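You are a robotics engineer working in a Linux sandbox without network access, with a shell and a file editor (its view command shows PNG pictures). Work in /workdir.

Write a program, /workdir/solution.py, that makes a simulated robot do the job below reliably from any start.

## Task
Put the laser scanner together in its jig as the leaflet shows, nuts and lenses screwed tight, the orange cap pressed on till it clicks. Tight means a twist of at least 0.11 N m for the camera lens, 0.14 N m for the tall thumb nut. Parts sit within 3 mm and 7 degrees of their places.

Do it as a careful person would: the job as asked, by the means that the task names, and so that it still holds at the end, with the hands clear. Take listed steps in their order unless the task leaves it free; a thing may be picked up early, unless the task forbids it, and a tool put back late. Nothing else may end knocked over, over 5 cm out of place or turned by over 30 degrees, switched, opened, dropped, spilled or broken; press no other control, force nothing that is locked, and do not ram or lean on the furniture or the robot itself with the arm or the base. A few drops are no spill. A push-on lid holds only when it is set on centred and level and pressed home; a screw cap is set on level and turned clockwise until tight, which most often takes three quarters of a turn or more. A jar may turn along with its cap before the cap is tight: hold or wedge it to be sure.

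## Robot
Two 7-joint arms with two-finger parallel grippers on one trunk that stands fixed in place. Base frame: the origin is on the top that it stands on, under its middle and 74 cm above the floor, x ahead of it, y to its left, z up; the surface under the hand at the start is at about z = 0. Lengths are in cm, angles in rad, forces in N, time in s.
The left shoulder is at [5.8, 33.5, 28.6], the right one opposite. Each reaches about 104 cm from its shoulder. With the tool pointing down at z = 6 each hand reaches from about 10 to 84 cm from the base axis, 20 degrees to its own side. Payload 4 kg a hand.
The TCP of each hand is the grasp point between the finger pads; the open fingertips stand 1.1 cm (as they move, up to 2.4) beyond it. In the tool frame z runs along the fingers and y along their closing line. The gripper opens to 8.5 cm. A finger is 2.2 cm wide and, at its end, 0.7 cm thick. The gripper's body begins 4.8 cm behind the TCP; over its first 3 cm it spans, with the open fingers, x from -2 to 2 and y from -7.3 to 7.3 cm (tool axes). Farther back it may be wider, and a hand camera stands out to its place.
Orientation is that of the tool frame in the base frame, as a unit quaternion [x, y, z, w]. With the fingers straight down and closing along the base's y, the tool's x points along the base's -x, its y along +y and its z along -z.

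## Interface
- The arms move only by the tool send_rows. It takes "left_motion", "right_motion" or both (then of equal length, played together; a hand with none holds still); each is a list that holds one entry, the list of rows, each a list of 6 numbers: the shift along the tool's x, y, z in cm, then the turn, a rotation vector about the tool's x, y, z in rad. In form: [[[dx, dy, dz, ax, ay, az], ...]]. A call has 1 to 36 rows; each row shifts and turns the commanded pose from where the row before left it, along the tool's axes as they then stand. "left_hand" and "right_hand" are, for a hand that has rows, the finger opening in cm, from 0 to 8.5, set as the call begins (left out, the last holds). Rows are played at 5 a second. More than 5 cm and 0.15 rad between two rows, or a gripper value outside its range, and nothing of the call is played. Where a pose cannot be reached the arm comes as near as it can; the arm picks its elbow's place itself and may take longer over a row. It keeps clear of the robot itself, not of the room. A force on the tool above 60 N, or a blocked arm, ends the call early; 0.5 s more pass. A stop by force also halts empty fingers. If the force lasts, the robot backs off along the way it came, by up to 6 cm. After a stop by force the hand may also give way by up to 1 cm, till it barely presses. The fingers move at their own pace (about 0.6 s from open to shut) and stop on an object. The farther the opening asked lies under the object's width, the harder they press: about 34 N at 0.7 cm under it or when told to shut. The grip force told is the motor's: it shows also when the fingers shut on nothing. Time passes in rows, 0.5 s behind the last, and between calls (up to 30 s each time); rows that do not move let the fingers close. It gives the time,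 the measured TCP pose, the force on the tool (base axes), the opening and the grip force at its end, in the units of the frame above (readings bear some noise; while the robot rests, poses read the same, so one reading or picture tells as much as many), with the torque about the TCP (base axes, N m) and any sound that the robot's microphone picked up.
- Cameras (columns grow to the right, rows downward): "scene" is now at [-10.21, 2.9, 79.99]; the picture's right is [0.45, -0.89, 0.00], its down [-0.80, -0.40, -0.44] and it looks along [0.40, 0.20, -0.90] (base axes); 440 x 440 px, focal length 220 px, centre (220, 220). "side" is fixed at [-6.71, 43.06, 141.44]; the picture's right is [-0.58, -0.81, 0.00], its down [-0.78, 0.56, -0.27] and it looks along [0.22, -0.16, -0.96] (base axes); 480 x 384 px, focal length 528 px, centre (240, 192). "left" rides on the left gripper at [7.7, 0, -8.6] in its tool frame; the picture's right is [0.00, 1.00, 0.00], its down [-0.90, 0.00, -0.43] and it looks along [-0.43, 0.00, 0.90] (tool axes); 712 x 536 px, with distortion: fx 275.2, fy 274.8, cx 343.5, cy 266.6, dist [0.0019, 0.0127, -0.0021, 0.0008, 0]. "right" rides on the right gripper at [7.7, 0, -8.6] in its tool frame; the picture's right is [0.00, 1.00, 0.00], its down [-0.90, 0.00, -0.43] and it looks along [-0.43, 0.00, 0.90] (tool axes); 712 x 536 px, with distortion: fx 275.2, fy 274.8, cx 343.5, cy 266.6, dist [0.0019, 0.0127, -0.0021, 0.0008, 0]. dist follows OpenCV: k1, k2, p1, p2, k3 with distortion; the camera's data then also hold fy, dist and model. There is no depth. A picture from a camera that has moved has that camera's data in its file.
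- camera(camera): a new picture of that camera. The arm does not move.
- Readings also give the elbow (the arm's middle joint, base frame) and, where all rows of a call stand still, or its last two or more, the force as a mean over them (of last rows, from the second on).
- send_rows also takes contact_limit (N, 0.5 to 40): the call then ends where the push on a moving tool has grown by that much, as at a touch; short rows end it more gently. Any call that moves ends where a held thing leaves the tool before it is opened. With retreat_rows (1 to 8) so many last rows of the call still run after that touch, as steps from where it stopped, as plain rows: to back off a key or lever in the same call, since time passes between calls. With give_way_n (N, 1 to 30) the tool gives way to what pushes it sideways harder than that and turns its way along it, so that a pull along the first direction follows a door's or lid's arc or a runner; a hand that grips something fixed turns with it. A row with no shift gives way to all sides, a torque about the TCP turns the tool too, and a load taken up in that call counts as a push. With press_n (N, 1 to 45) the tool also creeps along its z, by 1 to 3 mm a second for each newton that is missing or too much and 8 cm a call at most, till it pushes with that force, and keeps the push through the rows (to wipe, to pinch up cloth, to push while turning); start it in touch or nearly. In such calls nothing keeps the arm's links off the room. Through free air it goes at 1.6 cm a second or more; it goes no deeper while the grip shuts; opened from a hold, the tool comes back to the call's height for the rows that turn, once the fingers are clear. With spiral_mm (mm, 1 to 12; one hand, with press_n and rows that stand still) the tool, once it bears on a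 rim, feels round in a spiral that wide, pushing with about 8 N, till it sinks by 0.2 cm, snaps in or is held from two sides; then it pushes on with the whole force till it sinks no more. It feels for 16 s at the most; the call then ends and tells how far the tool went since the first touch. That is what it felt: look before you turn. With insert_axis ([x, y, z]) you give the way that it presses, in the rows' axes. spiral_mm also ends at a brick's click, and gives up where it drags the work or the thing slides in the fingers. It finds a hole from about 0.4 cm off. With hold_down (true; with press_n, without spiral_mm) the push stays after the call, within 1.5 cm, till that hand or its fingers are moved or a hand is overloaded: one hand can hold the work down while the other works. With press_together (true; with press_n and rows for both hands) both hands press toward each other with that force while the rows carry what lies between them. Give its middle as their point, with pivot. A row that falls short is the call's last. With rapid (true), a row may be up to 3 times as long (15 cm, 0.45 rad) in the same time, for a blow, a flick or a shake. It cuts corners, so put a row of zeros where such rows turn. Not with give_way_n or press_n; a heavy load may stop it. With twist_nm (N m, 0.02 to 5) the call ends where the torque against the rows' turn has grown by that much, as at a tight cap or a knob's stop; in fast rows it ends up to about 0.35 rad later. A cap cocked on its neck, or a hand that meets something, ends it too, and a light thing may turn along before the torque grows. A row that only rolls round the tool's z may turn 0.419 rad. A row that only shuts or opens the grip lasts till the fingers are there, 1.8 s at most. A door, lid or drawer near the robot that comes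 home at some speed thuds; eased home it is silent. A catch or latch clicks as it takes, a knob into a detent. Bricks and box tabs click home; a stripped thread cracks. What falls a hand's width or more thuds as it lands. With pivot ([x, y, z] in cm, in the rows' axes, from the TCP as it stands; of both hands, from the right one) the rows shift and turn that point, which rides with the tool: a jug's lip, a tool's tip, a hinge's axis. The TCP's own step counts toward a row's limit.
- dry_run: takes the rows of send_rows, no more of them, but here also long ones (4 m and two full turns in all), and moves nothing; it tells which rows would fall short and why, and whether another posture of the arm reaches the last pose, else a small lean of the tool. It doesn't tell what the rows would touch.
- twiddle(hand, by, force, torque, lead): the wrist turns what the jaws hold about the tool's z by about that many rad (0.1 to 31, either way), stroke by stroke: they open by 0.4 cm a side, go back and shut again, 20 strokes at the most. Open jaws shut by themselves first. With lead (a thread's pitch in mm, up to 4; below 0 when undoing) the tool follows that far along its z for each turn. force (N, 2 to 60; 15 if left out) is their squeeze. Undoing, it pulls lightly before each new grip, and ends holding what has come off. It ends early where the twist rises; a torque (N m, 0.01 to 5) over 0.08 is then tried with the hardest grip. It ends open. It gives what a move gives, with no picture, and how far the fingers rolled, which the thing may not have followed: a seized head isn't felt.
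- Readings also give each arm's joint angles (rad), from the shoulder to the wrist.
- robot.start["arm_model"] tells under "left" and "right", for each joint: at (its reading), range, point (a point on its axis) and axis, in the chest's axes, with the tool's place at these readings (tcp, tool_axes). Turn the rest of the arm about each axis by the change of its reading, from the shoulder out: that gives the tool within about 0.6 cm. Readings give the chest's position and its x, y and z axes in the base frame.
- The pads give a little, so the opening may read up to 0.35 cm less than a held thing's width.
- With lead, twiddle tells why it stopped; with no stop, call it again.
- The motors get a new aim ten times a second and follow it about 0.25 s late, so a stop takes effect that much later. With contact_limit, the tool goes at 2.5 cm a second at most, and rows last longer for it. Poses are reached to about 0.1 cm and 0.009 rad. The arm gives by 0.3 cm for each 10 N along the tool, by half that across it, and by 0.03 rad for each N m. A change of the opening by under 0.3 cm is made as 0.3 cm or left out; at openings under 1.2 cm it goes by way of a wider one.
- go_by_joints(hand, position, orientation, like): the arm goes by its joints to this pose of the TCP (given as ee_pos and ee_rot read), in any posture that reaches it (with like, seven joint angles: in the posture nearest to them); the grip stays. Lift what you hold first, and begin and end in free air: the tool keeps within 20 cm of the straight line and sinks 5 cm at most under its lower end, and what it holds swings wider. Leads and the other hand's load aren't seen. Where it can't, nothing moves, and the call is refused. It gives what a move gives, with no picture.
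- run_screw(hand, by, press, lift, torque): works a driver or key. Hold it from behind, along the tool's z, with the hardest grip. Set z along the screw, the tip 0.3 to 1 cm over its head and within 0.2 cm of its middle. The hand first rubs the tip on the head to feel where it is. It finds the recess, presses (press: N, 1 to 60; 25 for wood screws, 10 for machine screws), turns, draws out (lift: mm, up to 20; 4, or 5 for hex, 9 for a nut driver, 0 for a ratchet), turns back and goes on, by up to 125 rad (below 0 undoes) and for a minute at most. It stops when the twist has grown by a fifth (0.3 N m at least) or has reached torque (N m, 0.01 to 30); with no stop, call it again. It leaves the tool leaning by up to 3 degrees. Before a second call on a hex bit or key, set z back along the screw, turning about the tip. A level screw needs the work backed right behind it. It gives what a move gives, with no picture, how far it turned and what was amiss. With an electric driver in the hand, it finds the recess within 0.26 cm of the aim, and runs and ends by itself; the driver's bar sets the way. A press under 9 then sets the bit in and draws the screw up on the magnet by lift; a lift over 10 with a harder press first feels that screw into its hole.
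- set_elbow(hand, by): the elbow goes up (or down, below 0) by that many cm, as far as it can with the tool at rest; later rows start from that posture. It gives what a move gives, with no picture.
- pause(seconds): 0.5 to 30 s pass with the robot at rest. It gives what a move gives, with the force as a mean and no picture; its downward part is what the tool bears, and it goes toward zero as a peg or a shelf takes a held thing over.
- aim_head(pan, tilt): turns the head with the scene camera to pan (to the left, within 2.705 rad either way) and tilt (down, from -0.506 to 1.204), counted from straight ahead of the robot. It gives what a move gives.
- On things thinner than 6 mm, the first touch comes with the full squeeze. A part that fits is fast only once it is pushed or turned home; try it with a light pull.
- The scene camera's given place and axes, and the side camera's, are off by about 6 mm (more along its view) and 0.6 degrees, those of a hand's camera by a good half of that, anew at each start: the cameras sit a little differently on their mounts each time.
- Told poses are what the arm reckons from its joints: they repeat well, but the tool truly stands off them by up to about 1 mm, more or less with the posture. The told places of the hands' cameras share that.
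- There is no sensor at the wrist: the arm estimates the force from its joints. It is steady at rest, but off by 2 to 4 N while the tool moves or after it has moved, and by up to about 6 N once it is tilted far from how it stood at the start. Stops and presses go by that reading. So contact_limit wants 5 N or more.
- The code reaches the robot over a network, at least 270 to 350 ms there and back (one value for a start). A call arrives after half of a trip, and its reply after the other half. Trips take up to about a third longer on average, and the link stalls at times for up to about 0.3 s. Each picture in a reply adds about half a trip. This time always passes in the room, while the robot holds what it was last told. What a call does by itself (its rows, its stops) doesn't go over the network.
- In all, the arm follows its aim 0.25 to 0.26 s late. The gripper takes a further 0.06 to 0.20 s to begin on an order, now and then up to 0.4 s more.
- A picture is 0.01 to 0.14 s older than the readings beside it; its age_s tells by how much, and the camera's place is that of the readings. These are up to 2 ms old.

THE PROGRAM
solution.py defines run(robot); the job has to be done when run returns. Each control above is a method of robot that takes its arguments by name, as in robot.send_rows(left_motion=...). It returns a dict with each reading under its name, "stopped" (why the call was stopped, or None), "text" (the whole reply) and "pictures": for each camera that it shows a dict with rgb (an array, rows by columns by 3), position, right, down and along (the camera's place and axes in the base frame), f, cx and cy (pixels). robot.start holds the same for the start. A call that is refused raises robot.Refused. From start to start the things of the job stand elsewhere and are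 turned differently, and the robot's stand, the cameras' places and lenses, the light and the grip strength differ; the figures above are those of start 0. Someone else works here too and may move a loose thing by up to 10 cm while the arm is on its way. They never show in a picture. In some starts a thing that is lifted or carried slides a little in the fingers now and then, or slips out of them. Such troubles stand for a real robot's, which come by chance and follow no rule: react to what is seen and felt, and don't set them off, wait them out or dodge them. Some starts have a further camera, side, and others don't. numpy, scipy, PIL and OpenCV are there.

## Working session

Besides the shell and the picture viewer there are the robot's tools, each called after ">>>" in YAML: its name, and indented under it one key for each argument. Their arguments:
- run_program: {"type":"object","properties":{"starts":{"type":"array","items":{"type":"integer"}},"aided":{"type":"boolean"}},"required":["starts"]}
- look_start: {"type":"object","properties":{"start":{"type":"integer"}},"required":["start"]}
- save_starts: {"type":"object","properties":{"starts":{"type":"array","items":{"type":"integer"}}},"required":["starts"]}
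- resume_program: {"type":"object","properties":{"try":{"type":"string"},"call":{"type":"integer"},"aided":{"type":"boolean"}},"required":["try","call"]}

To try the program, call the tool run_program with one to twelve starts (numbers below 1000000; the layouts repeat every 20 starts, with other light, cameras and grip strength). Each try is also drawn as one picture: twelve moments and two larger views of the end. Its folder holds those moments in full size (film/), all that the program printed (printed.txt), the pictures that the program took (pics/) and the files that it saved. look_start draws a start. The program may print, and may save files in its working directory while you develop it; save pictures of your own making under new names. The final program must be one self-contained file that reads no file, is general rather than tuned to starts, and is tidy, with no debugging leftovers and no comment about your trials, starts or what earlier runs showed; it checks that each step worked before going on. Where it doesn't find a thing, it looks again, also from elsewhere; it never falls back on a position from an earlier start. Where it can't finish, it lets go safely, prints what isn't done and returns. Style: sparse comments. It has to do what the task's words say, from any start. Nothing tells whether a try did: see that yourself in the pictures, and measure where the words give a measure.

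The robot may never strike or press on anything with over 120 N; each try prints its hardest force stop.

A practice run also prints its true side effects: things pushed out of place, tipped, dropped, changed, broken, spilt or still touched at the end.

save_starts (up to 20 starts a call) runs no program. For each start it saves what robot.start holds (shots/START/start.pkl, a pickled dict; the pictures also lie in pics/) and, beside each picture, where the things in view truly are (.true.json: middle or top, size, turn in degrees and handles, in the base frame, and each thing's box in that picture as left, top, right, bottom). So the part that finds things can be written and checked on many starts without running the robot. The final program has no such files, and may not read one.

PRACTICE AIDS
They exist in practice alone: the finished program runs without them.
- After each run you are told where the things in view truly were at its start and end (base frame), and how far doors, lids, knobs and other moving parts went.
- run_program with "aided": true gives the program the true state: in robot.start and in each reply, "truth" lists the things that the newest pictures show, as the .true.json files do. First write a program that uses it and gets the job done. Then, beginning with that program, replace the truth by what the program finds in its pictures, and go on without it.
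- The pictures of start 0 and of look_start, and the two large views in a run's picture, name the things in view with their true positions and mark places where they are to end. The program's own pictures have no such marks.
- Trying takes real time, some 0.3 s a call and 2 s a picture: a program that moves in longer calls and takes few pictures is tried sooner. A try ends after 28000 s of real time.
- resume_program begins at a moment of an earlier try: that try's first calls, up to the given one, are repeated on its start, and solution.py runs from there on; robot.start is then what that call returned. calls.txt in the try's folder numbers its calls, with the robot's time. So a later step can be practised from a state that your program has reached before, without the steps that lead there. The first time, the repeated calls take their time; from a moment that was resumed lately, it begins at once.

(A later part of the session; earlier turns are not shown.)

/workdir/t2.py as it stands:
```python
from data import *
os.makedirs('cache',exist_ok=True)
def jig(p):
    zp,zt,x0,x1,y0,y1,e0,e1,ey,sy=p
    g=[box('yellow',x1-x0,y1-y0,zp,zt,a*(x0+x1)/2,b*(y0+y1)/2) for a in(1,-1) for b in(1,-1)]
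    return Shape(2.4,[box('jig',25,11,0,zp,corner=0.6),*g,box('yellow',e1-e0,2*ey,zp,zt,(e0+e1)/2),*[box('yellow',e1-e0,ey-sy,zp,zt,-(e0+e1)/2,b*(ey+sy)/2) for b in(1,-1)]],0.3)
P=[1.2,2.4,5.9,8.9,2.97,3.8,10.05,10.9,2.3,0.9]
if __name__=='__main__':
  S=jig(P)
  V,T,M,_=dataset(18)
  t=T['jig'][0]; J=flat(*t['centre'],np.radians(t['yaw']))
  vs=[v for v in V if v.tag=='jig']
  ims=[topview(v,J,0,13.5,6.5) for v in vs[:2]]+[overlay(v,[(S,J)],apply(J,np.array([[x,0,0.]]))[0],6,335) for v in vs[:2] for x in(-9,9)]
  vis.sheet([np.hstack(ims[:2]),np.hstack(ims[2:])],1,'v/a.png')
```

```bash
cd /workdir && cat src/d_parts.py src/e_vision.py
```

```text
# ---------------------------------------------------------------- the things

BOTH = (1, -1)
PLATE = 1.38
CAMERA_X, STUD_X, CARD_Y, BATTERY_Y = 7.2, 3.1, 1.84, -1.88

# Red and blue less green in percent, the slant of their scatter, its length and width; log brightness, its scatter.
COLOURS = {
    "mat": (-8.9, -2.0, 0.34, 0.8, 0.3, 6.18, 0.2), "dim mat": (-12.5, -2.8, 0.25, 3.0, 0.7, 5.5, 0.45),
    "white": (-0.9, 0.4, 0.11, 0.5, 0.3, 6.47, 0.24),
    "grey": (-1.5, 2.0, 2.81, 0.6, 0.5, 6.28, 0.2), "steel": (-1.4, 1.4, 0.07, 0.9, 0.7, 6.21, 0.27),
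    "case": (-2.4, 1.9, 2.73, 0.9, 0.5, 5.93, 0.34), "shade": (-3.9, 3.4, 2.97, 2.6, 1.9, 5.07, 0.51),
    "black": (-1.6, 2.6, 1.71, 1.7, 1.3, 5.3, 0.45), "hole": (-3.4, 1.9, 0.14, 2.6, 2.2, 4.3, 0.42),
    "navy": (-3.4, 12.3, 1.82, 5.5, 0.8, 5.48, 0.31), "yellow": (6.1, -23.6, 1.76, 6.3, 0.8, 6.21, 0.25),
    "card": (-19.9, -10.6, 0.53, 9.2, 1.4, 5.24, 0.5), "green": (-29.9, -17.4, 0.54, 8.8, 1.2, 5.5, 0.44),
    "teal": (-23.4, 1.4, 3.13, 6.4, 0.7, 5.75, 0.42), "brass": (4.8, -18.2, 1.72, 7.9, 3.5, 5.74, 0.43),
    "orange": (19.3, -11.4, 2.39, 7.4, 1.4, 5.98, 0.3), "violet": (0.0, 29.5, 2.0, 8.5, 2.3, 5.93, 0.2),
    "red": (35.2, -1.1, 3.09, 11.0, 0.9, 5.68, 0.25), "blue": (-9.4, 18.2, 2.13, 6.4, 1.1, 5.99, 0.36)}
MAT_RGB = np.array([125, 170, 160])

SHAPES = {
    "jig": Shape(2.4, [
        box("grey", 25, 11, 0, PLATE, corner=0.6), box("yellow", 0.73, 4.6, PLATE, 2.37, 10.49),
        *[box("yellow", 0.73, 1.4, PLATE, 2.37, -10.49, 1.6 * b) for b in BOTH],
        *[box("yellow", 3, 0.75, PLATE, 2.37, 7.5 * a, 3.375 * b) for a in BOTH for b in BOTH]], 0.3),
    "optics board": Shape(2.0, [
        box("white", 24, 26, 0, 0.8, corner=0.6), rod("white", 2.76, 0.8, 2.0, 0, 9, 0.4),
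        *[rod("white", 2.55, 0.8, 1.46, 7.5 * a, -8.5, 0.4) for a in BOTH]], 0.35),
    "casing board": Shape(1.6, [
        box("white", 24, 26, 0, 0.8, corner=0.6), box("white", 8, 2, 0.8, 1.6, -6, -10, 0.4),
        box("white", 8.6, 1.3, 0.8, 1.6, 5.5, -10, 0.4), *[box("white", 0.8, 5.4, 0.8, 1.6, x, 8.4) for x in (-7, 8)]], 0.35),
    "shell": Shape(5.0, [
        box("case", 20, 5.8, 0, 1.33, wall=0.3), box("shade", 19.8, 5.6, 0.03, 0.3), box("brass", 1.4, 1.1, 0.3, 1.0, -10.7),
        rod("shade", 2.4, 0.3, 1.3, wall=0.26), box("green", 8.35, 1.03, 0.3, 1.18, 0, CARD_Y, 0.28),
        box("teal", 7.58, 1.6, 0.3, 1.11, 0, BATTERY_Y, 0.27),
        *[box("shade", 3.72, 3.72, 0.3, 1.25, CAMERA_X * a, 0, 0.3) for a in BOTH],
        *[rod("brass", 1.0, 0.3, 2.88, STUD_X * a) for a in BOTH], *[rod("steel", 0.6, 2.88, 5.0, STUD_X * a) for a in BOTH]]),
    "cover": Shape(2.2, [
        box("case", 20, 5.8, 0, 2.2), spot("hole", 1.25, 2.2),
        *[spot("hole", size, 2.2, x * a) for size, x in ((2.36, CAMERA_X), (0.6, STUD_X)) for a in BOTH]]),
    "card": Shape(2.5, [box("card", 7.6, 0.3, 0, 2.5),
                        *[box("black", size, 0.32, 1.2, 2.05, x) for size, x in ((1.15, -2.2), (1.75, 0), (1.15, 2.2))]], 0.2),
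    "battery": Shape(2.5, [box("teal", 7, 1, 0, 2.5)], 0.2),
    "laser": Shape(4.2, [rod("red", 1.8, 0, 2.55), rod("brass", 1.22, 2.55, 4.2)], 0.17),
    "camera": Shape(4.2, [box("steel", 3, 3, 0, 2.55), rod("black", 2.3, 2.55, 4.2, wall=0.33)], 0.17),
    "nut": Shape(2.3, [rod("steel", 1.3, 0, 1.17), rod("steel", 2.2, 1.17, 2.3), spot("black", 0.6, 0), spot("black", 0.6, 2.3)], 0.15),
    "ring": Shape(0.9, [rod("blue", 4.2, 0, 0.9, wall=0.86)], 0.17),
    "cap": Shape(1.4, [rod("orange", 2.1, 0, 1.4), spot("violet", 1.12, 1.4)], 0.15),
    "lens": Shape(3.3, [rod("steel", 1.5, 0, 0.82), rod("black", 2.8, 0.82, 3.3), spot("navy", 2.05, 3.3)], 0.17),
}

EYES = sphere(120)
FACES = np.array([np.eye(4), turn("x", PI), *[turn("x", PI / 2) @ turn("z", k * PI / 2) for k in range(4)]])


def draw(weights, n):
    """Evenly spread picks in proportion to the weights."""
    total = np.cumsum(weights)
    return np.searchsorted(total, (np.arange(n) + 0.5) / n * total[-1])


class Kind:
    """A shape with its turns that look alike (spin 0: round) and the odds of resting on each face."""

    def __init__(self, name, spin, faces=(1, 0, 0, 0, 0, 0), leans=0.6):
        self.name, self.spin, self.faces, self.leans = name, spin, np.array(faces) / sum(faces), leans
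        self.shape = shape = SHAPES[name]
        self.alikes = turn("z", np.linspace(0, 2 * PI, spin or 1, endpoint=False))
        if name == "battery":
            self.alikes = np.r_[self.alikes, self.alikes @ FACES[1]]
        self.skin = skin = shape.surface(0.15)
        self.hull = skin[draw(skin[:, 6] * (1 + 3 * (skin[:, 5] < 0)), int(100 + 30 * shape.radius)), :3]
        colour = np.array([list(COLOURS).index(c) for c in shape.colours])[skin[:, 7].astype(int)]
        area = skin[:, 6] * ((skin[:, 5] > -1) | (self.faces[0] < 1))
        chosen = draw(area / np.sqrt(np.bincount(colour, area)[colour]), 360)
        points, self.colour, normals = skin[chosen, :3], colour[chosen], skin[chosen, 3:6]
        if not leans:
            halo = column(outline(*shape.high[:2] + 0.8, 0, 0.7)[0], shape.low[2])
            points, normals = np.r_[points, halo], np.r_[normals, np.tile(UP, (len(halo), 1))]
            self.colour = np.r_[self.colour, np.zeros(len(halo), int)]
        self.points = np.float32(points)
        self.weights = np.float32([~shape.blocks(points + 0.02 * normals, eye) * np.maximum(normals @ eye, 0) for eye in EYES])
        self.weights /= self.weights.sum(1)[EYES[:, 2] > 0].mean()

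    def gap(self, A, B):
        """Distance and angle between poses, where turns that look alike count for nothing."""
        if not self.spin:
            return gap(A, B)[0], np.arccos(np.clip(np.sum(A[..., :3, 2] * B[..., :3, 2], -1), -1, 1))
        return gap(A, B)[0], np.min([gap(A, B @ S)[1] for S in self.alikes], 0)

    def levelled(self, T):
        """Poses turned the short way onto their nearest face."""
        R = T[:, :3, :3]
        up = R[:, 2]
        face = np.eye(3)[np.abs(up).argmax(1)] * np.sign(up)
        if not self.spin:
            face = np.where(np.abs(up[:, 2:]) > 0.7, UP * np.sign(up), unit(up * [1, 1, 0]))
        axis = np.cross(face, up)
        return pose(R @ rotation(unit(axis) * np.arcsin(np.minimum(norm(axis), 1))[:, None]), T[:, :3, 3])

    def orientations(self, n):
        lean = RNG.uniform(0, self.leans, n) * (RNG.random(n) < 0.4)
        yaws = turn("z", RNG.uniform(0, 2 * PI, (2, n)))
        return yaws[0] @ turn("x", lean) @ yaws[1] @ FACES[RNG.choice(6, n, p=self.faces)]


TUMBLES = (10, 3, 2, 2, 2, 2)
KINDS = {kind.name: kind for kind in [
    Kind("jig", 1, leans=0), Kind("optics board", 1, leans=0), Kind("casing board", 1, leans=0),
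    Kind("shell", 1, leans=0.5), Kind("cover", 2, leans=0.3), Kind("card", 2, (3, 0, 1, 0, 1, 0)),
    Kind("battery", 2, (4, 0, 4, 1, 0, 0)), Kind("laser", 0, TUMBLES), Kind("ring", 0), Kind("cap", 0, TUMBLES),
    Kind("lens", 0, TUMBLES), Kind("camera", 4, TUMBLES), Kind("nut", 0, TUMBLES)]}


class Thing:
    def __init__(self, kind, T, merit=1.0):
        self.kind, self.T, self.merit = kind, T, merit

    @property
    def place(self):
        return self.T[:3, 3]


class Relief:
    """The heights of things over the table."""
    CELL, CORNER, SIZE = 0.2, np.array([-15.0, -90.0]), (520, 1000)

    def __init__(self, things):
        self.heights = np.zeros(self.SIZE, np.float32)
        for thing in things:
            points = apply(thing.T, thing.kind.skin[:, :3])
            np.maximum.at(self.heights.reshape(-1), self.cells(points), np.float32(points[:, 2]))
        self.grown = {}

    def cells(self, points):
        i, j = (np.clip((points[..., k] - self.CORNER[k]) / self.CELL, 0, self.SIZE[k] - 1).astype(int) for k in (0, 1))
        return i * self.SIZE[1] + j

    def hover(self, kind, T):
        """How far poses of a kind are above resting."""
        T = np.float32(T)
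        points = (T[:, :3, :3].reshape(-1, 3) @ np.float32(kind.hull.T)).reshape(len(T), 3, -1) + T[:, :3, 3:]
        return self.clearance(np.swapaxes(points, 1, 2), -0.2)

    def rested(self, kind, T):
        return raised(T, -self.hover(kind, T))

    def clearance(self, points, margin):
        """The least height of each set of points over the things, widened by the margin (below 0: narrowed)."""
        if margin not in self.grown:
            disc = cv2.getStructuringElement(cv2.MORPH_ELLIPSE, (2 * round(abs(margin) / self.CELL) + 1,) * 2)
            self.grown[margin] = (cv2.dilate if margin > 0 else cv2.erode)(self.heights, disc)
        return (points[..., 2] - self.grown[margin].take(self.cells(points))).min(-1)
# ---------------------------------------------------------------- pictures

def lookup(image, u, v, mode=cv2.INTER_LINEAR):
    return cv2.remap(image, np.float32(u), np.float32(v), mode)


def colour_odds():
    """For each colour code, the log likelihood of each colour against that of a pixel at large."""
    a, b, light = grid(*[1.5 * np.sinh((np.arange(56) - 27.5) / 6.2)] * 2, 3.85 + np.arange(32) / 10)
    density = []
    for a0, b0, slant, length, width, level, scatter in COLOURS.values():
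        z = (a - a0 + 1j * (b - b0)) * np.exp(-1j * slant)
        chroma = (1 + ((z.real / length) ** 2 + (z.imag / width) ** 2) / 4) ** -3 / (length * width)
        density.append(chroma * (1 + ((light - level) / scatter) ** 2 / 8) ** -4.5 / scatter)
    anything = 0.3 * density[0] + 0.15 * density[1] + 0.35 * density[2] + 0.2 * np.mean(density, 0) + 2e-4
    return np.float32(np.log(np.array(density) / anything))


ODDS = colour_odds()


def colour_codes(rgb):
    """Code the pixels by colour, with the green mat as the measure of light and cast."""
    r, g, b = sample = np.float32(rgb[:rgb.shape[0] * 2 // 3:4, ::4]).reshape(-1, 3).T
    mat = (g > 1.1 * r) & (g < 1.9 * r) & (g > b) & (g > 60) & (g < 250)
    gain = MAT_RGB / np.median(sample[:, mat], 1) if mat.mean() > 0.03 else np.ones(3)
    r, g, b = np.moveaxis(np.float32(rgb) * np.float32(gain), -1, 0)
    burnt = (rgb[..., 1] > 251) & (rgb[..., 0] > 225)
    total = r + g + b + 45
    i, j = (np.clip(np.arcsinh(np.where(burnt, white, 100 * (c - g) / total) / 1.5) * 6.2 + 28, 0, 55).astype(np.int32)
            for c, white in zip((r, b), COLOURS["white"]))
    return (i * 56 + j) * 32 + np.clip(np.log(total) * 10 - 38, 0, 31).astype(np.int32)


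class View:
    """A picture without distortion. Its camera is at carrier @ mount; calibration refines mount in place."""

    def __init__(self, picture, mount=None, width=None):
        self.f = np.array([picture["f"], picture.get("fy", picture["f"])])
        self.centre = np.array([picture["cx"], picture["cy"]])
        self.rgb = np.ascontiguousarray(picture["rgb"])
        self.clear = np.ones(self.rgb.shape[:2], np.uint8)
        if picture.get("dist") is not None:
            K = np.r_[np.c_[np.diag(self.f), self.centre], [UP]]
            self.rgb, self.clear = (cv2.undistort(a, K, np.asarray(picture["dist"], float)) for a in (self.rgb, self.clear))
        axes = Rotation.from_matrix(np.transpose([picture[k] for k in ("right", "down", "along")])).as_matrix()
        self.mount = np.eye(4) if mount is None else mount
        self.carrier = pose(axes, picture["position"]) @ (np.eye(4) if mount is None else inv(MOUNT))
        if width is not None:
            for x0, x1, corners in gripper_pieces(width)[:9]:
                self.hide(apply(self.carrier, np.array([(x, y, z) for x in (x0, x1) for y, z in corners])))
        self.clear = cv2.erode(self.clear, np.ones((9, 9), np.uint8), borderValue=0)
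        self.codes = colour_codes(self.rgb)

    def silhouette(self, points):
        """The pixels of the convex body with these corners."""
        seen = apply(inv(self.camera), points)
        before, behind = seen[seen[:, 2] > 1], seen[seen[:, 2] <= 1, None]
        cuts = behind + (before - behind) * (1 - behind[..., 2:]) / (before - behind)[..., 2:]
        mask = np.zeros_like(self.clear)
        if len(before):
            corners = np.int32(np.round(self.pixels(np.r_[before, cuts.reshape(-1, 3)])))
            cv2.fillConvexPoly(mask, cv2.convexHull(corners), 1)
        return mask

    def hide(self, points):
        self.clear[self.silhouette(points) > 0] = 0

    @property
    def camera(self):
        return self.carrier @ self.mount

    def pixels(self, seen):
        return seen[..., :2] / np.maximum(seen[..., 2:], 0.5) * self.f + self.centre

    def project(self, points):
        return self.pixels(apply(inv(self.camera), points))

    def shows(self, uv):
        u, v = np.moveaxis(np.clip(uv + 0.5, 0, np.array(self.clear.shape[::-1]) - 1).astype(int), -1, 0)
        return self.clear[v, u] > 0

    def rays(self, uv):
        return unit(column((uv - self.centre) / self.f, 1.0)) @ self.camera[:3, :3].T


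class EdgeMatch:
    """The steps in colour found across the visible edges of a shape in one view."""

    def __init__(self, view, shape, T, reach, others=()):
        self.view, self.shape = view, shape
        seen = inv(view.camera) @ T
        self.eye = inv(seen)[:3, 3]
        edges = shape.edges(self.eye)
        uv = view.pixels(apply(seen, edges[:, :3]))
        tangent = view.pixels(apply(seen, edges[:, :3] + 0.01 * edges[:, 3:])) - uv
        index = np.flatnonzero(view.shows(uv))
        for other, U in [(shape, T), *others]:
            points = apply(inv(U) @ T, edges[index, :3])
            index = index[~other.blocks(points, unit((inv(U) @ view.camera)[:3, 3] - points))]
        self.index, self.points, self.uv = index, edges[index, :3], uv[index]
        along = unit(tangent[index])
        self.normal = along[:, ::-1] * [-1, 1]
        self.scale = view.f[0] / np.maximum(apply(seen, self.points)[:, 2], 1)
        self.length = np.minimum(norm(tangent[index]) * 100 * shape.spacing / 3, 1)
        self.offsets = self.strengths = np.zeros((len(index), 1))
        if len(index):
            n = int(2 * reach * np.median(self.scale)) + 7
            at = self.uv[:, None] + np.arange(-n, n + 1)[:, None] * 0.5 * self.normal[:, None]
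            colours = sum(np.float32(lookup(view.rgb, *np.moveaxis(at + k * along[:, None], -1, 0))) for k in (-1.2, 0, 1.2))
            colours = np.sqrt(colours / 3 + 12)
            step = norm(colours[:, 4:] + colours[:, 3:-1] - colours[:, 1:-3] - colours[:, :-4]) / 2
            a, b, c = step[:, :-2], step[:, 1:-1], step[:, 2:]
            peak = (b >= a) & (b > c) & view.shows(at[:, 3:-3])
            self.offsets = 0.5 * (np.arange(3 - n, n - 2) + peak * 0.5 * (a - c) / np.minimum(a - 2 * b + c, -1e-6))
            self.strengths = peak * b * b / (b * b + 0.25)

    def moved(self, seen, points=None):
        """How many pixels the edges lie across from where they were matched."""
        uv = self.view.pixels(apply(seen, self.points if points is None else points))
        return np.sum((uv - self.uv) * self.normal, -1)

    def targets(self, now, tolerance):
        """For each edge point the likeliest step, and its weight."""
        sigma = np.maximum(tolerance * self.scale, 0.7)[:, None]
        weights = self.strengths * np.exp(-0.5 * ((self.offsets - now[:, None]) / sigma) ** 2)
        best = np.arange(len(now)), weights.argmax(1)
        return self.offsets[best], weights[best] * self.length


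def solve_edges(matches, seen, sigma, spent, reach):
    """The parameters x at which the poses seen(x), one for each match, put the edges on their steps.

    spent + x is held near zero, with the standard deviations sigma.
    """
    x = np.zeros(len(sigma))
    probes = np.r_[[x], 1e-3 * np.eye(len(x))]
    for tolerance in np.geomspace(reach / 1.5, 0.03, 6):
        H, g = np.diag(sigma ** -2.0), -(spent + x) * sigma ** -2.0
        for match, T in zip(matches, seen(x + probes)):
            now = match.moved(T)
            target, weight = match.targets(now[0], tolerance)
            J = (now[1:] - now[0]) * 1e3
            H, g = H + J * weight @ J.T, g + J * weight @ (target - now[0])
        x = x + np.linalg.solve(H, g)
    return x




# ---------------------------------------------------------------- finding things

class Evidence:
    """How much more each pixel of a view looks like a kind's colours than like what is known to be there."""

    def __init__(self, view, kind, known, allowed):
        self.view, self.kind, self.allowed = view, kind, allowed
        explained = np.zeros(view.codes.shape, np.float32)
        for thing in known:
            if not thing.kind.name.endswith("board"):
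                inside = np.nonzero(cv2.dilate(view.silhouette(apply(thing.T, thing.kind.hull)), np.ones((5, 5))))
                odds = ODDS[list(set(thing.kind.colour) - {0})][:, view.codes[inside]].max(0) + 1
                explained[inside] = np.maximum(explained[inside], odds)
        colours, self.layer = np.unique(kind.colour, return_inverse=True)
        mat = ODDS[:2].max(0)
        odds = [2 * mat if c == 0 else np.maximum(3 * ODDS[c], -2 * np.exp(mat)) if kind.name.endswith("board") else ODDS[c]
                for c in colours]
        self.maps = np.int8([np.tanh((row.take(view.codes) - explained) / 2 + 0.15) * 120 for row in odds]) | 1
        self.maps *= (view.clear > 0) & ((explained == 0) | bool(kind.leans))
        K = np.r_[np.c_[np.diag(view.f), view.centre + 0.5], [UP]]
        self.matrix = np.float32(K @ inv(view.camera)[:3])

    def score(self, T, every=1):
        """For each pose the evidence under it, and the share of it that is in sight."""
        T = np.float32(T)
        eye = (np.float32(self.view.camera[:3, 3]) - T[:, :3, 3])[:, None] @ T[:, :3, :3]
        weights = self.kind.weights[(eye[:, 0] @ np.float32(EYES.T)).argmax(1), ::every]
        P = self.matrix @ T
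        x, y, z = np.moveaxis((P[..., :3].reshape(-1, 3) @ self.kind.points[::every].T).reshape(len(T), 3, -1) + P[..., 3:], 1, 0)
        _, rows, columns = self.maps.shape
        z = np.maximum(z, 0.01)
        u, v = np.clip(x / z, 0, columns - 1).astype(np.int32), np.clip(y / z, 0, rows - 1).astype(np.int32)
        values = self.maps.take((np.int32(self.layer[::every] * rows) + v) * columns + u)
        return np.array([np.sum(weights * values, 1) * every / 120, np.sum(weights * (values != 0), 1) / (weights.sum(1) + 1e-6)])

    def guesses(self, n, relief):
        """Poses at rest that put some point of the kind on some pixel of that point's colour."""
        kind = self.kind
        likely = np.maximum(self.maps[:, ::2, ::2] / np.float32(120), 0) ** 3
        likely[0] *= kind.colour.min() > 0
        eye, rays = self.view.camera[:3, 3], self.view.rays(2.0 * np.transpose(grid(*map(np.arange, likely.shape[1:])))[:, ::-1])
        ground = eye + rays * (eye[2] - 2) / np.maximum(-rays[:, 2:], 0.01)
        likely *= self.allowed(ground).reshape(likely.shape[1:])
        likely /= np.sqrt(likely.sum((1, 2), keepdims=True) + 20)
        layer, pixel = np.divmod(draw(likely.ravel() + 1e-9, n), len(rays))
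        T, rays = kind.orientations(n), rays[pixel]
        odds = kind.weights[((-rays[:, None] @ T[:, :3, :3])[:, 0] @ EYES.T).argmax(1)] + 1e-6
        point = kind.points[(odds * (self.layer == layer[:, None]) * RNG.random(odds.shape)).argmax(1)]
        offset = (T[:, :3, :3] @ point[..., None])[..., 0]
        T[:, 2, 3] = kind.shape.height / 2 + 0.4
        for _ in range(2):
            reach = (T[:, 2, 3] + offset[:, 2] - eye[2]) / np.minimum(rays[:, 2], -0.1)
            T[:, :2, 3] = (eye + reach[:, None] * rays - offset)[:, :2]
            T = relief.rested(kind, T)
        return T


def distinct(kind, T, scores, places, turns):
    """The best poses at so many places, with up to so many different turns at each."""
    kept, order = [], np.argsort(-scores)
    while len(order) and places:
        here = norm(T[order, :3, 3] - T[order[0], :3, 3]) < 1.2 + kind.shape.radius / 3
        local, order, places = order[here], order[~here], places - 1
        for _ in range(turns):
            if len(local):
                kept.append(local[0])
                local = local[kind.gap(T[local], T[local[0]])[1] > 0.4]
    return T[kept]


FREE, LEVEL = np.array([0.4, 0.4, 0.4, 0.3, 0.3, 0.3]), np.array([0.5, 0.5, 0.005, 1e-4, 1e-4, 0.3])


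def refine(kind, views, T, others=(), sigma=FREE, reaches=(0.35, 0.18, 0.08)):
    """Fit a pose to the edges in the views. Returns it with the share of its edges that are borne out."""
    spent = np.zeros(6)
    views = [view for view in views if view.shows(view.project(apply(T, kind.hull))).any()]
    others = [(other.kind.shape, other.T) for other in others
              if other.kind.shape.distance(apply(inv(other.T) @ T, kind.hull[::4])).min() < 3]
    for reach in reaches:
        matches = [EdgeMatch(view, kind.shape, T, reach, others) for view in views]
        step = solve_edges(matches, lambda x: [inv(view.camera) @ nudge(T, x) for view in views], sigma, spent, reach)
        T, spent = nudge(T, step), spent + step
    return T, np.sum([(m.targets(m.moved(inv(m.view.camera) @ T), 0.03)[1].sum(), m.length.sum()) for m in matches] + [(0, 5)], 0)


def search(kind, views, known, allowed, places, turns):
    """Look for a kind by its colours, then by its edges. Returns candidates with their merits."""
    relief, evidence = Relief(known if kind.leans else []), [Evidence(view, kind, known, allowed) for view in views]
    unknown = 1.6 * (kind.leans and not any(thing.kind.name.endswith("board") for thing in known))

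    def score(T, every=1):
        total, sight = sum(e.score(T, every) for e in evidence)
        height = relief.hover(kind, T)
        afloat = np.maximum(np.maximum(-height, height - unknown) - 0.25, 0)
        return total / (sight + 1) - 0.4 * afloat - 10 * ~allowed(T[:, :3, 3])

    T, size = np.concatenate([e.guesses((2000 + 1000 * places) // len(views), relief) for e in evidence]), kind.shape.radius
    scores = score(T, 4)
    for stage, reach in enumerate(np.geomspace(0.3 + size / 6, 0.08, 12)):
        T = distinct(kind, T, scores, places * max(4 - stage // 2, 1), turns + 3)
        spread = reach * np.array([1, 1, 0.4, *[min(1 / size, 2 / kind.shape.height) * (kind.leans > 0)] * 2, 1 / size])
        steps = RNG.normal(size=(min(1800 // len(T), 50), len(T), 6)) * spread
        steps *= RNG.random(steps.shape) < 0.6
        steps[0] = 0
        tries = nudge(np.tile(T, (len(steps), 1, 1)), steps.reshape(-1, 6))
        tries[len(T)::5] = relief.rested(kind, kind.levelled(tries[len(T)::5]))
        scores = score(tries, 3 if stage < 8 else 1).reshape(len(steps), -1)
        T, scores = tries[scores.argmax(0) * len(T) + np.arange(len(T))], scores.max(0)
    good = scores > 0.2 * max(scores.max(), 0)
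    starts = distinct(kind, T[good], scores[good], places, turns)
    if not kind.leans:
        starts = [T @ turn("z", k * PI / 2) for T in starts for k in range(4)]
    found = []
    for start in starts:
        fits = [(*refine(kind, views, start, known), 0)] if kind.leans else []
        start = fits[0][0] if fits else start
        level = relief.rested(kind, kind.levelled(start[None]))[0]
        if gap(level, start)[1] < 0.4 and not unknown:
            fits.append((*refine(kind, views, level, known, LEVEL, (0.35, 0.18, 0.08) if fits else (1.2, 0.5, 0.15)), 1))
        for T, (borne, length), level in fits:
            found.append(Thing(kind, T, max(score(T[None])[0], 0) ** 0.5 * borne / length * (1 + 0.06 * level)))
            found[-1].features = score(T[None])[0], borne, length, level, relief.hover(kind, T[None])[0]
    return found


def overlap(a, b):
    return min(p.kind.shape.distance(apply(inv(p.T) @ q.T, 0.9 * q.kind.hull)).min() for p, q in ((a, b), (b, a))) < -0.1


def find(names, views, known, allowed, least=0.2):
    """Find the named things, letting them vie for the places."""
    candidates = [thing for name in dict.fromkeys(names)
                  for thing in search(KINDS[name], views, known, allowed, names.count(name) + 3, 4 if KINDS[name].leans else 1)]
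    found, names = [], list(names)
    for thing in sorted(candidates, key=lambda thing: -thing.merit):
        if thing.merit > least and thing.kind.name in names and not any(
                overlap(thing, other) or norm(thing.place - other.place) < 1.8 for other in found):
            found.append(thing)
            names.remove(thing.kind.name)
    return found
```

```bash
cd /workdir && cat dev_survey.py && cat t12.py && cat data.py
```

```text
import json,pickle
np.set_printoptions(precision=2,suppress=True,linewidth=150)
def run(robot):
    T=robot.start['truth']; last=[robot.start]; shots=[]
    def meas(h): return pose(Rotation.from_quat(last[0][h+'_ee_rot']).as_matrix(),last[0][h+'_ee_pos'])
    cmd={h:meas(h) for h in SIDES}
    def play(h,path,**kw):
        P=np.r_[cmd[h][None],path]; D=inv(P[:-1])@P[1:]
        rows=np.c_[D[:,:3,3],rotvec(D)].tolist()
        for i in range(0,len(rows),36): last[0]=robot.send_rows(**{h+'_motion':[rows[i:i+36]]},**kw)
        cmd[h]=path[-1]
        g=gap(meas(h),cmd[h])
        if g[0]>0.3 or g[1]>0.02 or last[0]['stopped']: print('miss',h,g,last[0]['stopped']); cmd[h]=meas(h)
    def travel(h,G):
        q0=np.array(last[0][h+'_joint angles']); q1=inverse(h,G,0.)
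        if slack(q1)<0: return False
        s=np.linspace(0,1,60); P=forward(h,q0+s[:,None]*(q1-q0))[7]
        P[:,:3,3]+=(1-s[:,None])*(cmd[h]-P[0])[:3,3]+s[:,None]*(G-P[-1])[:3,3]
        d,a=gap(P[:-1],P[1:]); c=np.r_[0,np.cumsum(np.maximum(d/4,a/0.125))]
        n=int(c[-1])+1; u=np.interp(np.linspace(0,c[-1],n+1)[1:],c,s)
        Q=forward(h,q0+u[:,None]*(q1-q0))[7]
        Q[:,:3,3]=np.array([np.interp(u,s,P[:,k,3]) for k in range(3)]).T; Q[-1]=G
        qs=follow(h,q0,Q); dev=norm(limbs(h,qs[-1])[5]-limbs(h,q1)[5])
        if slack(qs[len(qs)//3:]).min()<-0.05 or dev>14:
            last[0]=robot.go_by_joints(hand=h,position=G[:3,3].tolist(),orientation=Rotation.from_matrix(G[:3,:3]).as_quat().tolist(),like=q1.tolist()); cmd[h]=G
            log.write(f'byjoints {dev:.1f}\n')
        else:
            play(h,Q); log.write(f'{h} {n} {dev:.1f} {qs[-1]-last[0][h+"_joint angles"]}\n')
        return True
    log=open('log.txt','w')
    def pic(h,tag):
        r=robot.camera(camera=h); p=r['pictures'][h]
        shots.append(dict(side=h,tag=tag,cmd=cmd[h],meas=meas(h),q=last[0][h+'_joint angles'],truth=r['truth']))
    def view(h,aim,dist,yaws,tag,off=0.3):
        for yaw in yaws:
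            for lean in (0,0.2,-0.2,0.4):
              for side in (0,0.2,-0.2,0.4,-0.4):
                R=turn('z',yaw)@DOWN@turn('y',lean)@turn('x',side)
                G=pose(R[:3,:3],np.array(aim,float)-R[:3,:3]@(MOUNT[:3,3]+dist*np.array([-np.sin(off),0,np.cos(off)])))
                if travel(h,G): pic(h,tag); return
    p=robot.start['pictures']['scene']
    X,Y=np.meshgrid(np.arange(-25,95.),np.arange(-90,115.),indexing='ij')
    D=np.stack([X,Y,0*X],-1)-p['position']; z=D@p['along']
    im=cv2.remap(p['rgb'],np.float32(D@p['right']/z*p['f']+p['cx']),np.float32(D@p['down']/z*p['f']+p['cy']),1).astype(float)+1
    m=cv2.morphologyEx(np.uint8((im[...,1]/im[...,0]>1.2)&(im[...,1]>im[...,2])&(im[...,1]>50)),cv2.MORPH_OPEN,np.ones((3,3)))>0
    xf=np.percentile(X[m],99.7); yr,yl=np.percentile(Y[m],[0.3,99.7])
    print('table',xf,yr,yl)
    jig=[t for t in T if t['name']=='assembly jig'][0]['centre']
    for h in SIDES:
        if cmd[h][2,3]<30: play(h,line(cmd[h],raised(cmd[h],30-cmd[h][2,3])))
    park={'left':flat(min(36,xf-30),yl-20,25,PI+0.3)@DOWN,'right':flat(34,min(yr+12,-42),25,PI)@DOWN}
    ys=np.linspace(yr+22,yl-22,8); xm=xf-38
    for h,order in(('left',[4,5,6,7]),('right',[3,2,1,0])):
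        if h=='left': travel('right',park['right'])
        az=np.arctan2(*(np.array(jig)-shoulder(h))[[1,0]])+PI
        for d in (-1.6,0,1.6): view(h,jig,25,[az+d*SIDES[h]],'jig')
        for i in order:
            view(h,[xm+(7 if i%2 else -7),ys[i],0],33,[PI+SIDES[h]*PI/2,PI],'survey',0.2)
        if h=='right':
            for t in T:
                if t['name'] in('camera module','camera lens','laser module','tall thumb nut','laser window cap','lamp ring') and (t['tilt']>3 or RNG.random()<0.3):
                    az=np.arctan2(*(np.array(t['centre'])-shoulder(h))[[1,0]])+PI
                    view(h,t['centre'],19,[az,az+1,az-1],'close',0.4)
                    play(h,line(cmd[h],cmd[h]@shift(2,5,0))); pic(h,'close')
        else:
            for t in T:
                if t['name'] in('back shell','flat battery','circuit card'):
                    az=np.arctan2(*(np.array(t['centre'])-shoulder(h))[[1,0]])+PI
                    view(h,t['centre'],21,[az,az+1,az-1],'close',0.4)
                    play(h,line(cmd[h],cmd[h]@shift(2,5,0))); pic(h,'close')
        play(h,line(cmd[h],raised(cmd[h],25-cmd[h][2,3])))
        travel(h,park[h])
    pickle.dump(dict(shots=shots,truth=T,table=(xf,yr,yl)),open('shots.pkl','wb')); log.close()
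from data import *
import sys,time
def truthpose(name,t):
    return flat(*t['centre'],np.radians(t['yaw']))@(shift(0.7) if name=='shell' else np.eye(4))
BALL=sphere(30)
def masked(s):
    V,T,M,(xf,yr,yl)=dataset(s)
    park={'left':flat(min(36,xf-30),yl-20,25,PI+0.3)@DOWN,'right':flat(34,min(yr+12,-42),25,PI)@DOWN}
    lf=T.get('leaflet')
    for v in V:
        v.clear&=v.silhouette(np.transpose(grid([0,xf],[yr-1,yl],[0,3.])))
        if lf: x,y,_=lf[0]['centre']; v.hide(np.array([[x+a,y+b,c] for b in(-22,22) for a,c in((-10.5,0),(10,0),(4,27))]))
        v.hide(np.r_[BALL*7.5+[-1,0,0],BALL*9+[-8,0,60]])
        for h in SIDES:
            q=np.array(v.shot['q']) if h==v.side else inverse(h,park[h],0.)
            F=forward(h,q)[:,:3,3]; J=[F[0]-[0,0,28],F[1],F[3]]+([F[5],F[7]] if h!=v.side else [])
            for a,b in zip(J,J[1:]): v.hide(np.r_[BALL*6.5+a,BALL*6.5+b] if b is not J[-1] or h==v.side else np.r_[BALL*9+a,BALL*9+b])
    return V,T,M,(xf,yr,yl)
GROUPS=[['jig','shell','cover'],['optics board','casing board'],['card','battery'],['laser','ring','ring','cap','lens','lens','camera','camera','nut','nut']]
def report(s,things,T,names,dmax=1.0,amax=25):
    txt=[]; names=list(names)
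    for th in things:
        name=th.kind.name; ts=T[name]; names.remove(name)
        d=[norm(truthpose(name,t)[:3,3]-th.place) for t in ts]; k=int(np.argmin(d))
        tl=np.degrees(tilt_of(th.T)); tl=min(tl,180-tl) if name=='battery' else tl
        a=np.degrees(th.kind.gap(th.T,truthpose(name,ts[k]))[1]) if ts[k]['tilt']==0 else abs(tl-ts[k]['tilt'])
        bad=d[k]>dmax or a>amax
        if bad or th.merit<0.25: txt.append(f'{"BAD " if bad else ""}[{name} {th.merit:.2f} d{d[k]:.1f} a{a:.0f} {tl:.0f}/{ts[k]["tilt"]}]')
    return txt+[f'MISS {n}' for n in names]
def test(s):
    V,T,M,tab=masked(s); known=[]; t0=time.time()
    vs=[v for v in V if v.tag=='survey']; ok=lambda p:(p[:,0]<tab[0]-12)&(p[:,0]>0)
    for g in GROUPS:
        got=find(g,vs,known,ok,0.12 if 'board' in g[0] else 0.2); known+=got
        rest=list(g); [rest.remove(t.kind.name) for t in got]
        if rest and got: known+=find(rest,vs,known,ok)
    print(s,f'{time.time()-t0:.0f}s',*report(s,known,T,sum(GROUPS,[])),flush=True)
    pickle.dump([(t.kind.name,t.T,t.merit) for t in known],open(f'cache/found{s}.pkl','wb'))
    return V,known
if __name__=='__main__':
    for s in eval(sys.argv[1]): test(s)
import glob,json,pickle,os
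import numpy as np
from PIL import Image
import lib
from lib import *
import vis
np.set_printoptions(precision=2,suppress=True,linewidth=170)
NAMES={'assembly jig':'jig','back shell':'shell','flat battery':'battery','circuit card':'card','front cover':'cover','laser module':'laser','camera module':'camera','lamp ring':'ring','camera lens':'lens','tall thumb nut':'nut','laser window cap':'cap','optics parts board':'optics board','casing parts board':'casing board','laser scanner leaflet':'leaflet'}
def dataset(s,mounts=None):
    d=[x for x in glob.glob(f'/workdir/runs/00[789]_start{s}')][0]
    D=pickle.load(open(d+'/shots.pkl','rb'))
    fs=[f for f in sorted(glob.glob(d+'/pics/*.png')) if '/000_' not in f]
    assert len(fs)==len(D['shots'])
    if mounts is None:
        f=f'/workdir/cache/mount{s}.pkl'
        mounts=pickle.load(open(f,'rb')) if os.path.exists(f) else {h:MOUNT.copy() for h in SIDES}
    V=[]
    for f,sh in zip(fs,D['shots']):
        v=View(vis.load(f),mounts[sh['side']],8.5); v.side=sh['side']; v.tag=sh['tag']; v.shot=sh; V.append(v)
    T={}
    for tr in [D['truth']]+[sh['truth'] for sh in D['shots']]:
        for t in tr:
            k=NAMES[t['name']]; L=T.setdefault(k,[])
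            if not any(norm(np.array(u['centre'])-t['centre'])<1 for u in L): L.append(t)
    return V,T,mounts,D['table']
def overlay(v,items,X,half,size=400,gamma=0.8,dots=True):
    uv=v.project(np.array([X],float))[0]; h=half*v.f[0]/apply(inv(v.camera),np.array([X],float))[0,2]; k=size/2/h
    M=np.array([[1/k,0,uv[0]-h],[0,1/k,uv[1]-h]])
    im=cv2.warpAffine(v.rgb,M,(size,size),flags=cv2.INTER_CUBIC|cv2.WARP_INVERSE_MAP)
    im=(255*(im/255.)**gamma).astype(np.uint8)
    for sh,T in items:
        m=EdgeMatch(v,sh,T,0.1)
        for p in (m.uv-uv+h)*k: cv2.circle(im,tuple(np.int32(np.round(p*16))),12,(255,0,255),-1,cv2.LINE_AA,4)
    return im
def topview(v,T,z,hx,hy,res=0.04,g=1.0):
    U,W=np.meshgrid(np.arange(-hx,hx,res),np.arange(hy,-hy,-res))
    uv=v.project(apply(T,np.stack([U,W,0*U+z],-1)))
    im=(255*(lookup(v.rgb,uv[...,0],uv[...,1],cv2.INTER_CUBIC)/255.)**0.7).astype(np.uint8)
    for x in np.arange(-int(hx),hx,g):
        for y in np.arange(-int(hy),hy,g): cv2.circle(im,(int(round((x+hx)/res)),int(round((hy-y)/res))),2 if x==0 or y==0 else 1,(255,0,0),-1)
    return im
class Prior:
    def __init__(s,sig): s.sig=np.array(sig,float); s.size=len(sig)
    def __call__(s,x): return x/s.sig
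```

```bash
cd /workdir && cat t3.py dims.py vis.py | head -220; grep -n -A16 -E "^(start |layout |== ?)?18\b" all_truth.txt | head -60; head -30 all_truth.txt
```

```text
from data import *
from t2 import jig,P
import sys,time
def calibrate(vs,S,J,M,reaches=(0.6,0.3,0.12,0.08),jsig=(0.05,0.05,0.01)):
    hs=list(M)
    tot=np.zeros(15)
    sig=np.array([*jsig]+[0.3,0.3,0.4,0.006,0.006,0.006]*2)
    for reach in reaches:
        ms=[EdgeMatch(v,S,J,reach) for v in vs]
        def seen(x):
            Jx=J@flat(x[:,0],x[:,1],0*x[:,0],x[:,2])
            return [inv(v.carrier@nudge(v.mount,x[:,3+6*hs.index(v.side):][:,:6]))@Jx for v in vs]
        class Pr:
            size=15
            def __call__(s,x): return (x+tot)/sig
        x=solve_edges(ms,seen,Pr(),reach); tot+=x
        J=J@flat(x[0],x[1],0,x[2])
        for i,h in enumerate(hs): M[h][:]=nudge(M[h],x[3+6*i:][:6])
    res=[]
    for v in vs:
        m=EdgeMatch(v,S,J,0.1); t,w=m.targets(np.zeros(len(m.uv)),0.03); res.append((np.sqrt((w*t*t).sum()/w.sum()),w.sum()/m.length.sum()))
    return J,tot,np.array(res)
if __name__=='__main__':
  S=jig(P)
  for s in (18,17,4):
    V,T,M,_=dataset(s)
    t=T['jig'][0]; J=flat(*t['centre'],np.radians(t['yaw']))
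    vs=[v for v in V if v.tag=='jig']
    t0=time.time(); J,tot,res=calibrate(vs,S,J,M); print(s,time.time()-t0,tot[:3],tot[3:].reshape(2,6)*[1,1,1,57,57,57],res.T,sep='\n')
    if s==18:
      ims=[topview(v,J,0,13.5,6.5) for v in vs[:2]]+[overlay(v,[(S,J)],apply(J,np.array([[x,0,0.]]))[0],6,335) for v in vs[:2] for x in(-9,9)]
      vis.sheet([np.hstack(ims[:2]),np.hstack(ims[2:])],1,'v/a.png')
from data import *
def normal_eq(ms,seen,n,model,P,free,tol):
    """H,g over [local n, dims]"""
    probes=np.r_[[np.zeros(n)],1e-3*np.eye(n)]
    poses=seen(probes); S0=ms[0].shape
    alts=[]
    for k in free:
        for e in(1e-3,-1e-3):
            Q=np.array(P,float); Q[k]+=e; S=model_cached(model,Q)
            if len(S.rims)==len(S0.rims) and len(S.barrels)==len(S0.barrels): break
        else: S,e=S0,1
        alts.append((S,e))
    N=n+len(free); H=np.zeros((N,N)); g=np.zeros(N); st=np.zeros(3)
    for m,T in zip(ms,poses):
        if not len(m.uv): continue
        now=m.moved(T); t,w=m.targets(now[0],tol)
        J=np.r_[(now[1:]-now[0])*1e3,np.array([(m.moved(T[0],S.edges(m.eye)[m.index,:3])-now[0])/e for S,e in alts]).reshape(len(alts),len(t))]
        H+=J*w@J.T; g+=J*w@(t-now[0]); st+=[(w*(t-now[0])**2).sum(),w.sum(),m.length.sum()]
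    return H,g,st
_c={}
def model_cached(model,Q):
    k=(model,tuple(np.round(Q,6)))
    if k not in _c:
        if len(_c)>200: _c.clear()
        _c[k]=model(Q)
    return _c[k]
def fit(model,P,free,problems,tols,verbose=True):
    P=np.array(P,float)
    for tol in tols:
        S=model_cached(model,P); HH=np.eye(len(free))*20; gg=np.zeros(len(free)); keep=[]; ST=0
        for pr in problems:
            ms=[EdgeMatch(v,S,pr.T,tol*1.5) for v in pr.views]; n=len(pr.sig)
            H,g,st=normal_eq(ms,pr.seen,n,model,P,free,tol); ST=ST+st
            H[:n,:n]+=np.diag(1/pr.sig**2); g[:n]-=pr.tot/pr.sig**2
            A=np.linalg.inv(H[:n,:n]); B=H[:n,n:]
            HH+=H[n:,n:]-B.T@A@B; gg+=g[n:]-B.T@A@g[:n]; keep.append((A,B,g[:n]))
        d=np.linalg.solve(HH,gg) if len(free) else np.zeros(0); P[free]+=d
        for pr,(A,B,g) in zip(problems,keep):
            x=A@(g-B@d); pr.tot+=x; pr.step(x)
    if verbose: print('rms',np.sqrt(ST[0]/ST[1]).round(3),'support',(ST[1]/ST[2]).round(3),'P',np.round(P,3).tolist())
    return P
class Calib:
    def __init__(s,s_,focal=0.02,tags=('jig',)):
        V,T,M,_=dataset(s_,{h:MOUNT.copy() for h in SIDES}); s.M=M; s.truth=T; s.all=V
        t=T['jig'][0]; s.T=flat(*t['centre'],np.radians(t['yaw']))
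        s.views=[v for v in V if v.tag in tags and v.shows(v.project(apply(s.T,np.array([[0,0,0.]]))))[0]]
        s.sig=np.array([0.1,0.1,0.01]+[0.3,0.3,0.4,0.006,0.006,0.006,focal]*2); s.tot=0*s.sig
    def seen(s,x):
        Jx=s.T@flat(x[:,0],x[:,1],0*x[:,0],x[:,2]); out=[]
        for v in s.views:
            y=x[:,3+7*(v.side=='right'):][:,:7]; T=inv(v.carrier@nudge(v.mount,y[:,:6]))@Jx
            T[:,:2]*=1+y[:,6,None,None]; out.append(T)
        return out
    def step(s,x):
        s.T=s.T@flat(x[0],x[1],0,x[2])
        for i,h in enumerate(SIDES):
            s.M[h][:]=nudge(s.M[h],x[3+7*i:][:6])
            for v in s.all:
                if v.side==h: v.f=v.f*(1+x[9+7*i])
DS={}
def ds(s):
    if s not in DS:
        V,T,M,tab=dataset(s); DS[s]=(V,T,M,tab)
    return DS[s]
class Thing:
    def __init__(s,views,T,sig,maxd=32):
        s.T=T; s.views=[v for v in views if v.shows(v.project(T[None,:3,3]))[0] and norm(v.camera[:3,3]-T[:3,3])<maxd]
        s.sig=np.array(sig,float); s.tot=0*s.sig
    def seen(s,x): return [inv(v.camera)@nudge(s.T,x) for v in s.views]
    def step(s,x): s.T=nudge(s.T,x)
def things(name,starts,cond=lambda t:t['tilt']==0,off=np.eye(4),sig=(0.1,0.1,0.03,1e-4,1e-4,0.02),maxd=32):
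    out=[]
    for s in starts:
        V,T,M,_=ds(s)
        for t in T.get(name,[]):
            if cond(t):
                th=Thing(V,flat(*t['centre'],np.radians(t['yaw']))@off,sig,maxd); th.s=s; th.t=t
                if th.views: out.append(th)
    return out
def near(prs,n):
    L=sorted([(norm(v.camera[:3,3]-p.T[:3,3]),i,k) for i,p in enumerate(prs) for k,v in enumerate(p.views)])
    return [(prs[i],prs[i].views[k]) for _,i,k in L[:n]]
def show(S,L,half,size,cols,dz=0,path='v/a.png',gamma=0.8):
    ims=[]
    for i in range(0,len(L),cols):
        for k in(0,1):
            row=[overlay(v,[(S,p.T)][:k],apply(p.T,np.array([[0,0,dz]]))[0],half,size,gamma) for p,v in L[i:i+cols]]
            ims+=row+[0*row[0]]*(cols-len(row))
    vis.sheet(ims,cols,path)
import numpy as np, json, glob, cv2
from PIL import Image
def load(path):
    path=path.replace('.png','').replace('.json','')
    d=json.load(open(path+'.json')); d={k:(np.array(v) if isinstance(v,list) else v) for k,v in d.items()}
    d['rgb']=np.array(Image.open(path+'.png').convert('RGB')); return d
def proj(p,X):
    X=np.asarray(X,float); D=X-p['position']
    z=D@p['along']; x=D@p['right']/z; y=D@p['down']/z
    if 'dist' in p:
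        k1,k2,p1,p2,k3=p['dist']; r=x*x+y*y; f=1+k1*r+k2*r*r+k3*r**3
        x,y=x*f+2*p1*x*y+p2*(r+2*x*x), y*f+p1*(r+2*y*y)+2*p2*x*y
    return np.stack([p['f']*x+p['cx'],p.get('fy',p['f'])*y+p['cy']],-1)
def rect(p,o,u,v,ur,vr,res):
    U,V=np.meshgrid(np.arange(*ur,res),np.arange(*vr,res))
    X=np.asarray(o)+U[...,None]*np.asarray(u)+V[...,None]*np.asarray(v)
    uv=proj(p,X).astype(np.float32)
    return cv2.remap(p['rgb'],uv[...,0],uv[...,1],cv2.INTER_CUBIC)
def crop(p,X,half,size=400):
    uv=proj(p,X); d=np.dot(np.asarray(X)-p['position'],p['along']); h=half*p['f']/d
    M=np.array([[2*h/size,0,uv[0]-h],[0,2*h/size,uv[1]-h]])
    return cv2.warpAffine(p['rgb'],M,(size,size),flags=cv2.INTER_CUBIC|cv2.WARP_INVERSE_MAP)
def sheet(ims,cols,path,gamma=1.0):
    h=max(i.shape[0] for i in ims); w=max(i.shape[1] for i in ims)
    rows=-(-len(ims)//cols); W=np.zeros((rows*h,cols*w,3),np.uint8)
    for k,i in enumerate(ims): W[k//cols*h:k//cols*h+i.shape[0],k%cols*w:k%cols*w+i.shape[1]]=i
    if gamma!=1: W=(255*(W/255.)**gamma).astype(np.uint8)
    Image.fromarray(W).save(path)
START 0 [43.87, 58.63, 28.58] [37.64, -0.44, 25.68] [0.464, 1.112] ['scene', 'right', 'left', 'side'] [0.03, 0.01, 28.6]
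   assembly jig         [33.2, 23.1, 1.2] -22.0 0 [0.0, 2.4] [25.0, 11.0, 2.4] 
   back shell           [43.0, 59.4, 4.1] -81.0 0 [1.6, 6.6] [21.4, 5.8, 5.0] 
   flat battery         [25.1, 64.9, 2.1] 103.0 0 [0.8, 3.3] [7.0, 1.0, 2.5] 
   circuit card         [25.6, 50.8, 2.1] -81.0 0 [0.8, 3.3] [7.6, 0.3, 2.5] 
   front cover          [33.6, 57.7, 1.9] -81.0 0 [0.8, 3.0] [20.0, 5.8, 2.2] 
   laser module         [30.7, 12.5, 0.9] -2.0 90 [-0.4, 2.1] [1.8, 1.8, 4.2] 
   camera module        [47.2, 9.3, 2.9] -153.0 0 [0.8, 5.0] [3.0, 3.0, 4.2] 
   lamp ring            [50.0, -9.9, 1.1] -108.0 18 [-0.2, 2.3] [4.2, 4.2, 0.9] 
   camera module        [31.9, -17.4, 1.5] -66.0 90 [0.0, 3.0] [3.0, 3.0, 4.2] 
   lamp ring            [24.6, -15.0, 1.0] -168.0 15 [-0.1, 2.1] [4.2, 4.2, 0.9] 
   camera lens          [25.0, 9.1, 2.5] -143.0 0 [0.8, 4.1] [2.8, 2.8, 3.3] 
   tall thumb nut       [17.7, -3.9, 1.2] -13.0 180 [0.0, 2.3] [2.2, 2.2, 2.3] 
   camera lens          [40.0, 9.2, 2.5] 2.0 0 [0.8, 4.1] [2.8, 2.8, 3.3] 
   tall thumb nut       [41.6, -1.2, 2.0] -176.0 0 [0.8, 3.1] [2.2, 2.2, 2.3] 
   laser window cap     [32.6, -8.3, 1.5] -23.0 0 [0.8, 2.2] [2.1, 2.1, 1.4] 
   optics parts board   [36.4, -2.0, 1.0] -90.0 0 [0.0, 2.0] [24.0, 26.0, 2.0] 
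START 1 [38.32, 56.25, 31.97] [37.26, 5.14, 27.27] [0.449, 1.182] ['scene', 'right', 'left', 'side'] [-0.01, 0.01, 28.58]
   assembly jig         [24.9, 24.4, 1.2] 6.0 0 [0.0, 2.4] [25.0, 11.0, 2.4] 
   back shell           [36.0, 58.1, 4.0] -98.0 4 [0.8, 7.1] [21.4, 5.8, 5.0] 
   circuit card         [16.4, 48.5, 2.1] -90.0 0 [0.8, 3.3] [7.6, 0.3, 2.5] 
   front cover          [25.4, 54.0, 1.9] -90.0 0 [0.8, 3.0] [20.0, 5.8, 2.2] 
   laser module         [28.2, 3.2, 2.9] -75.0 0 [0.8, 5.0] [1.8, 1.8, 4.2] 
   camera module        [38.1, 6.4, 2.9] 161.0 0 [0.8, 5.0] [3.0, 3.0, 4.2] 
   lamp ring            [13.8, 10.6, 1.0] 11.0 15 [-0.1, 2.1] [4.2, 4.2, 0.9] 
   camera module        [37.4, -15.6, 2.5] -115.0 32 [-0.1, 5.1] [3.0, 3.0, 4.2] 
   lamp ring            [29.9, -14.9, 1.0] -23.0 16 [-0.2, 2.2] [4.2, 4.2, 0.9] 
   camera lens          [19.7, 9.8, 2.5] -111.0 0 [0.8, 4.1] [2.8, 2.8, 3.3] 
   tall thumb nut       [22.0, 2.8, 2.0] -79.0 0 [0.8, 3.1] [2.2, 2.2, 2.3] 
   camera lens          [14.5, -1.1, 2.5] -135.0 0 [0.8, 4.1] [2.8, 2.8, 3.3] 
```

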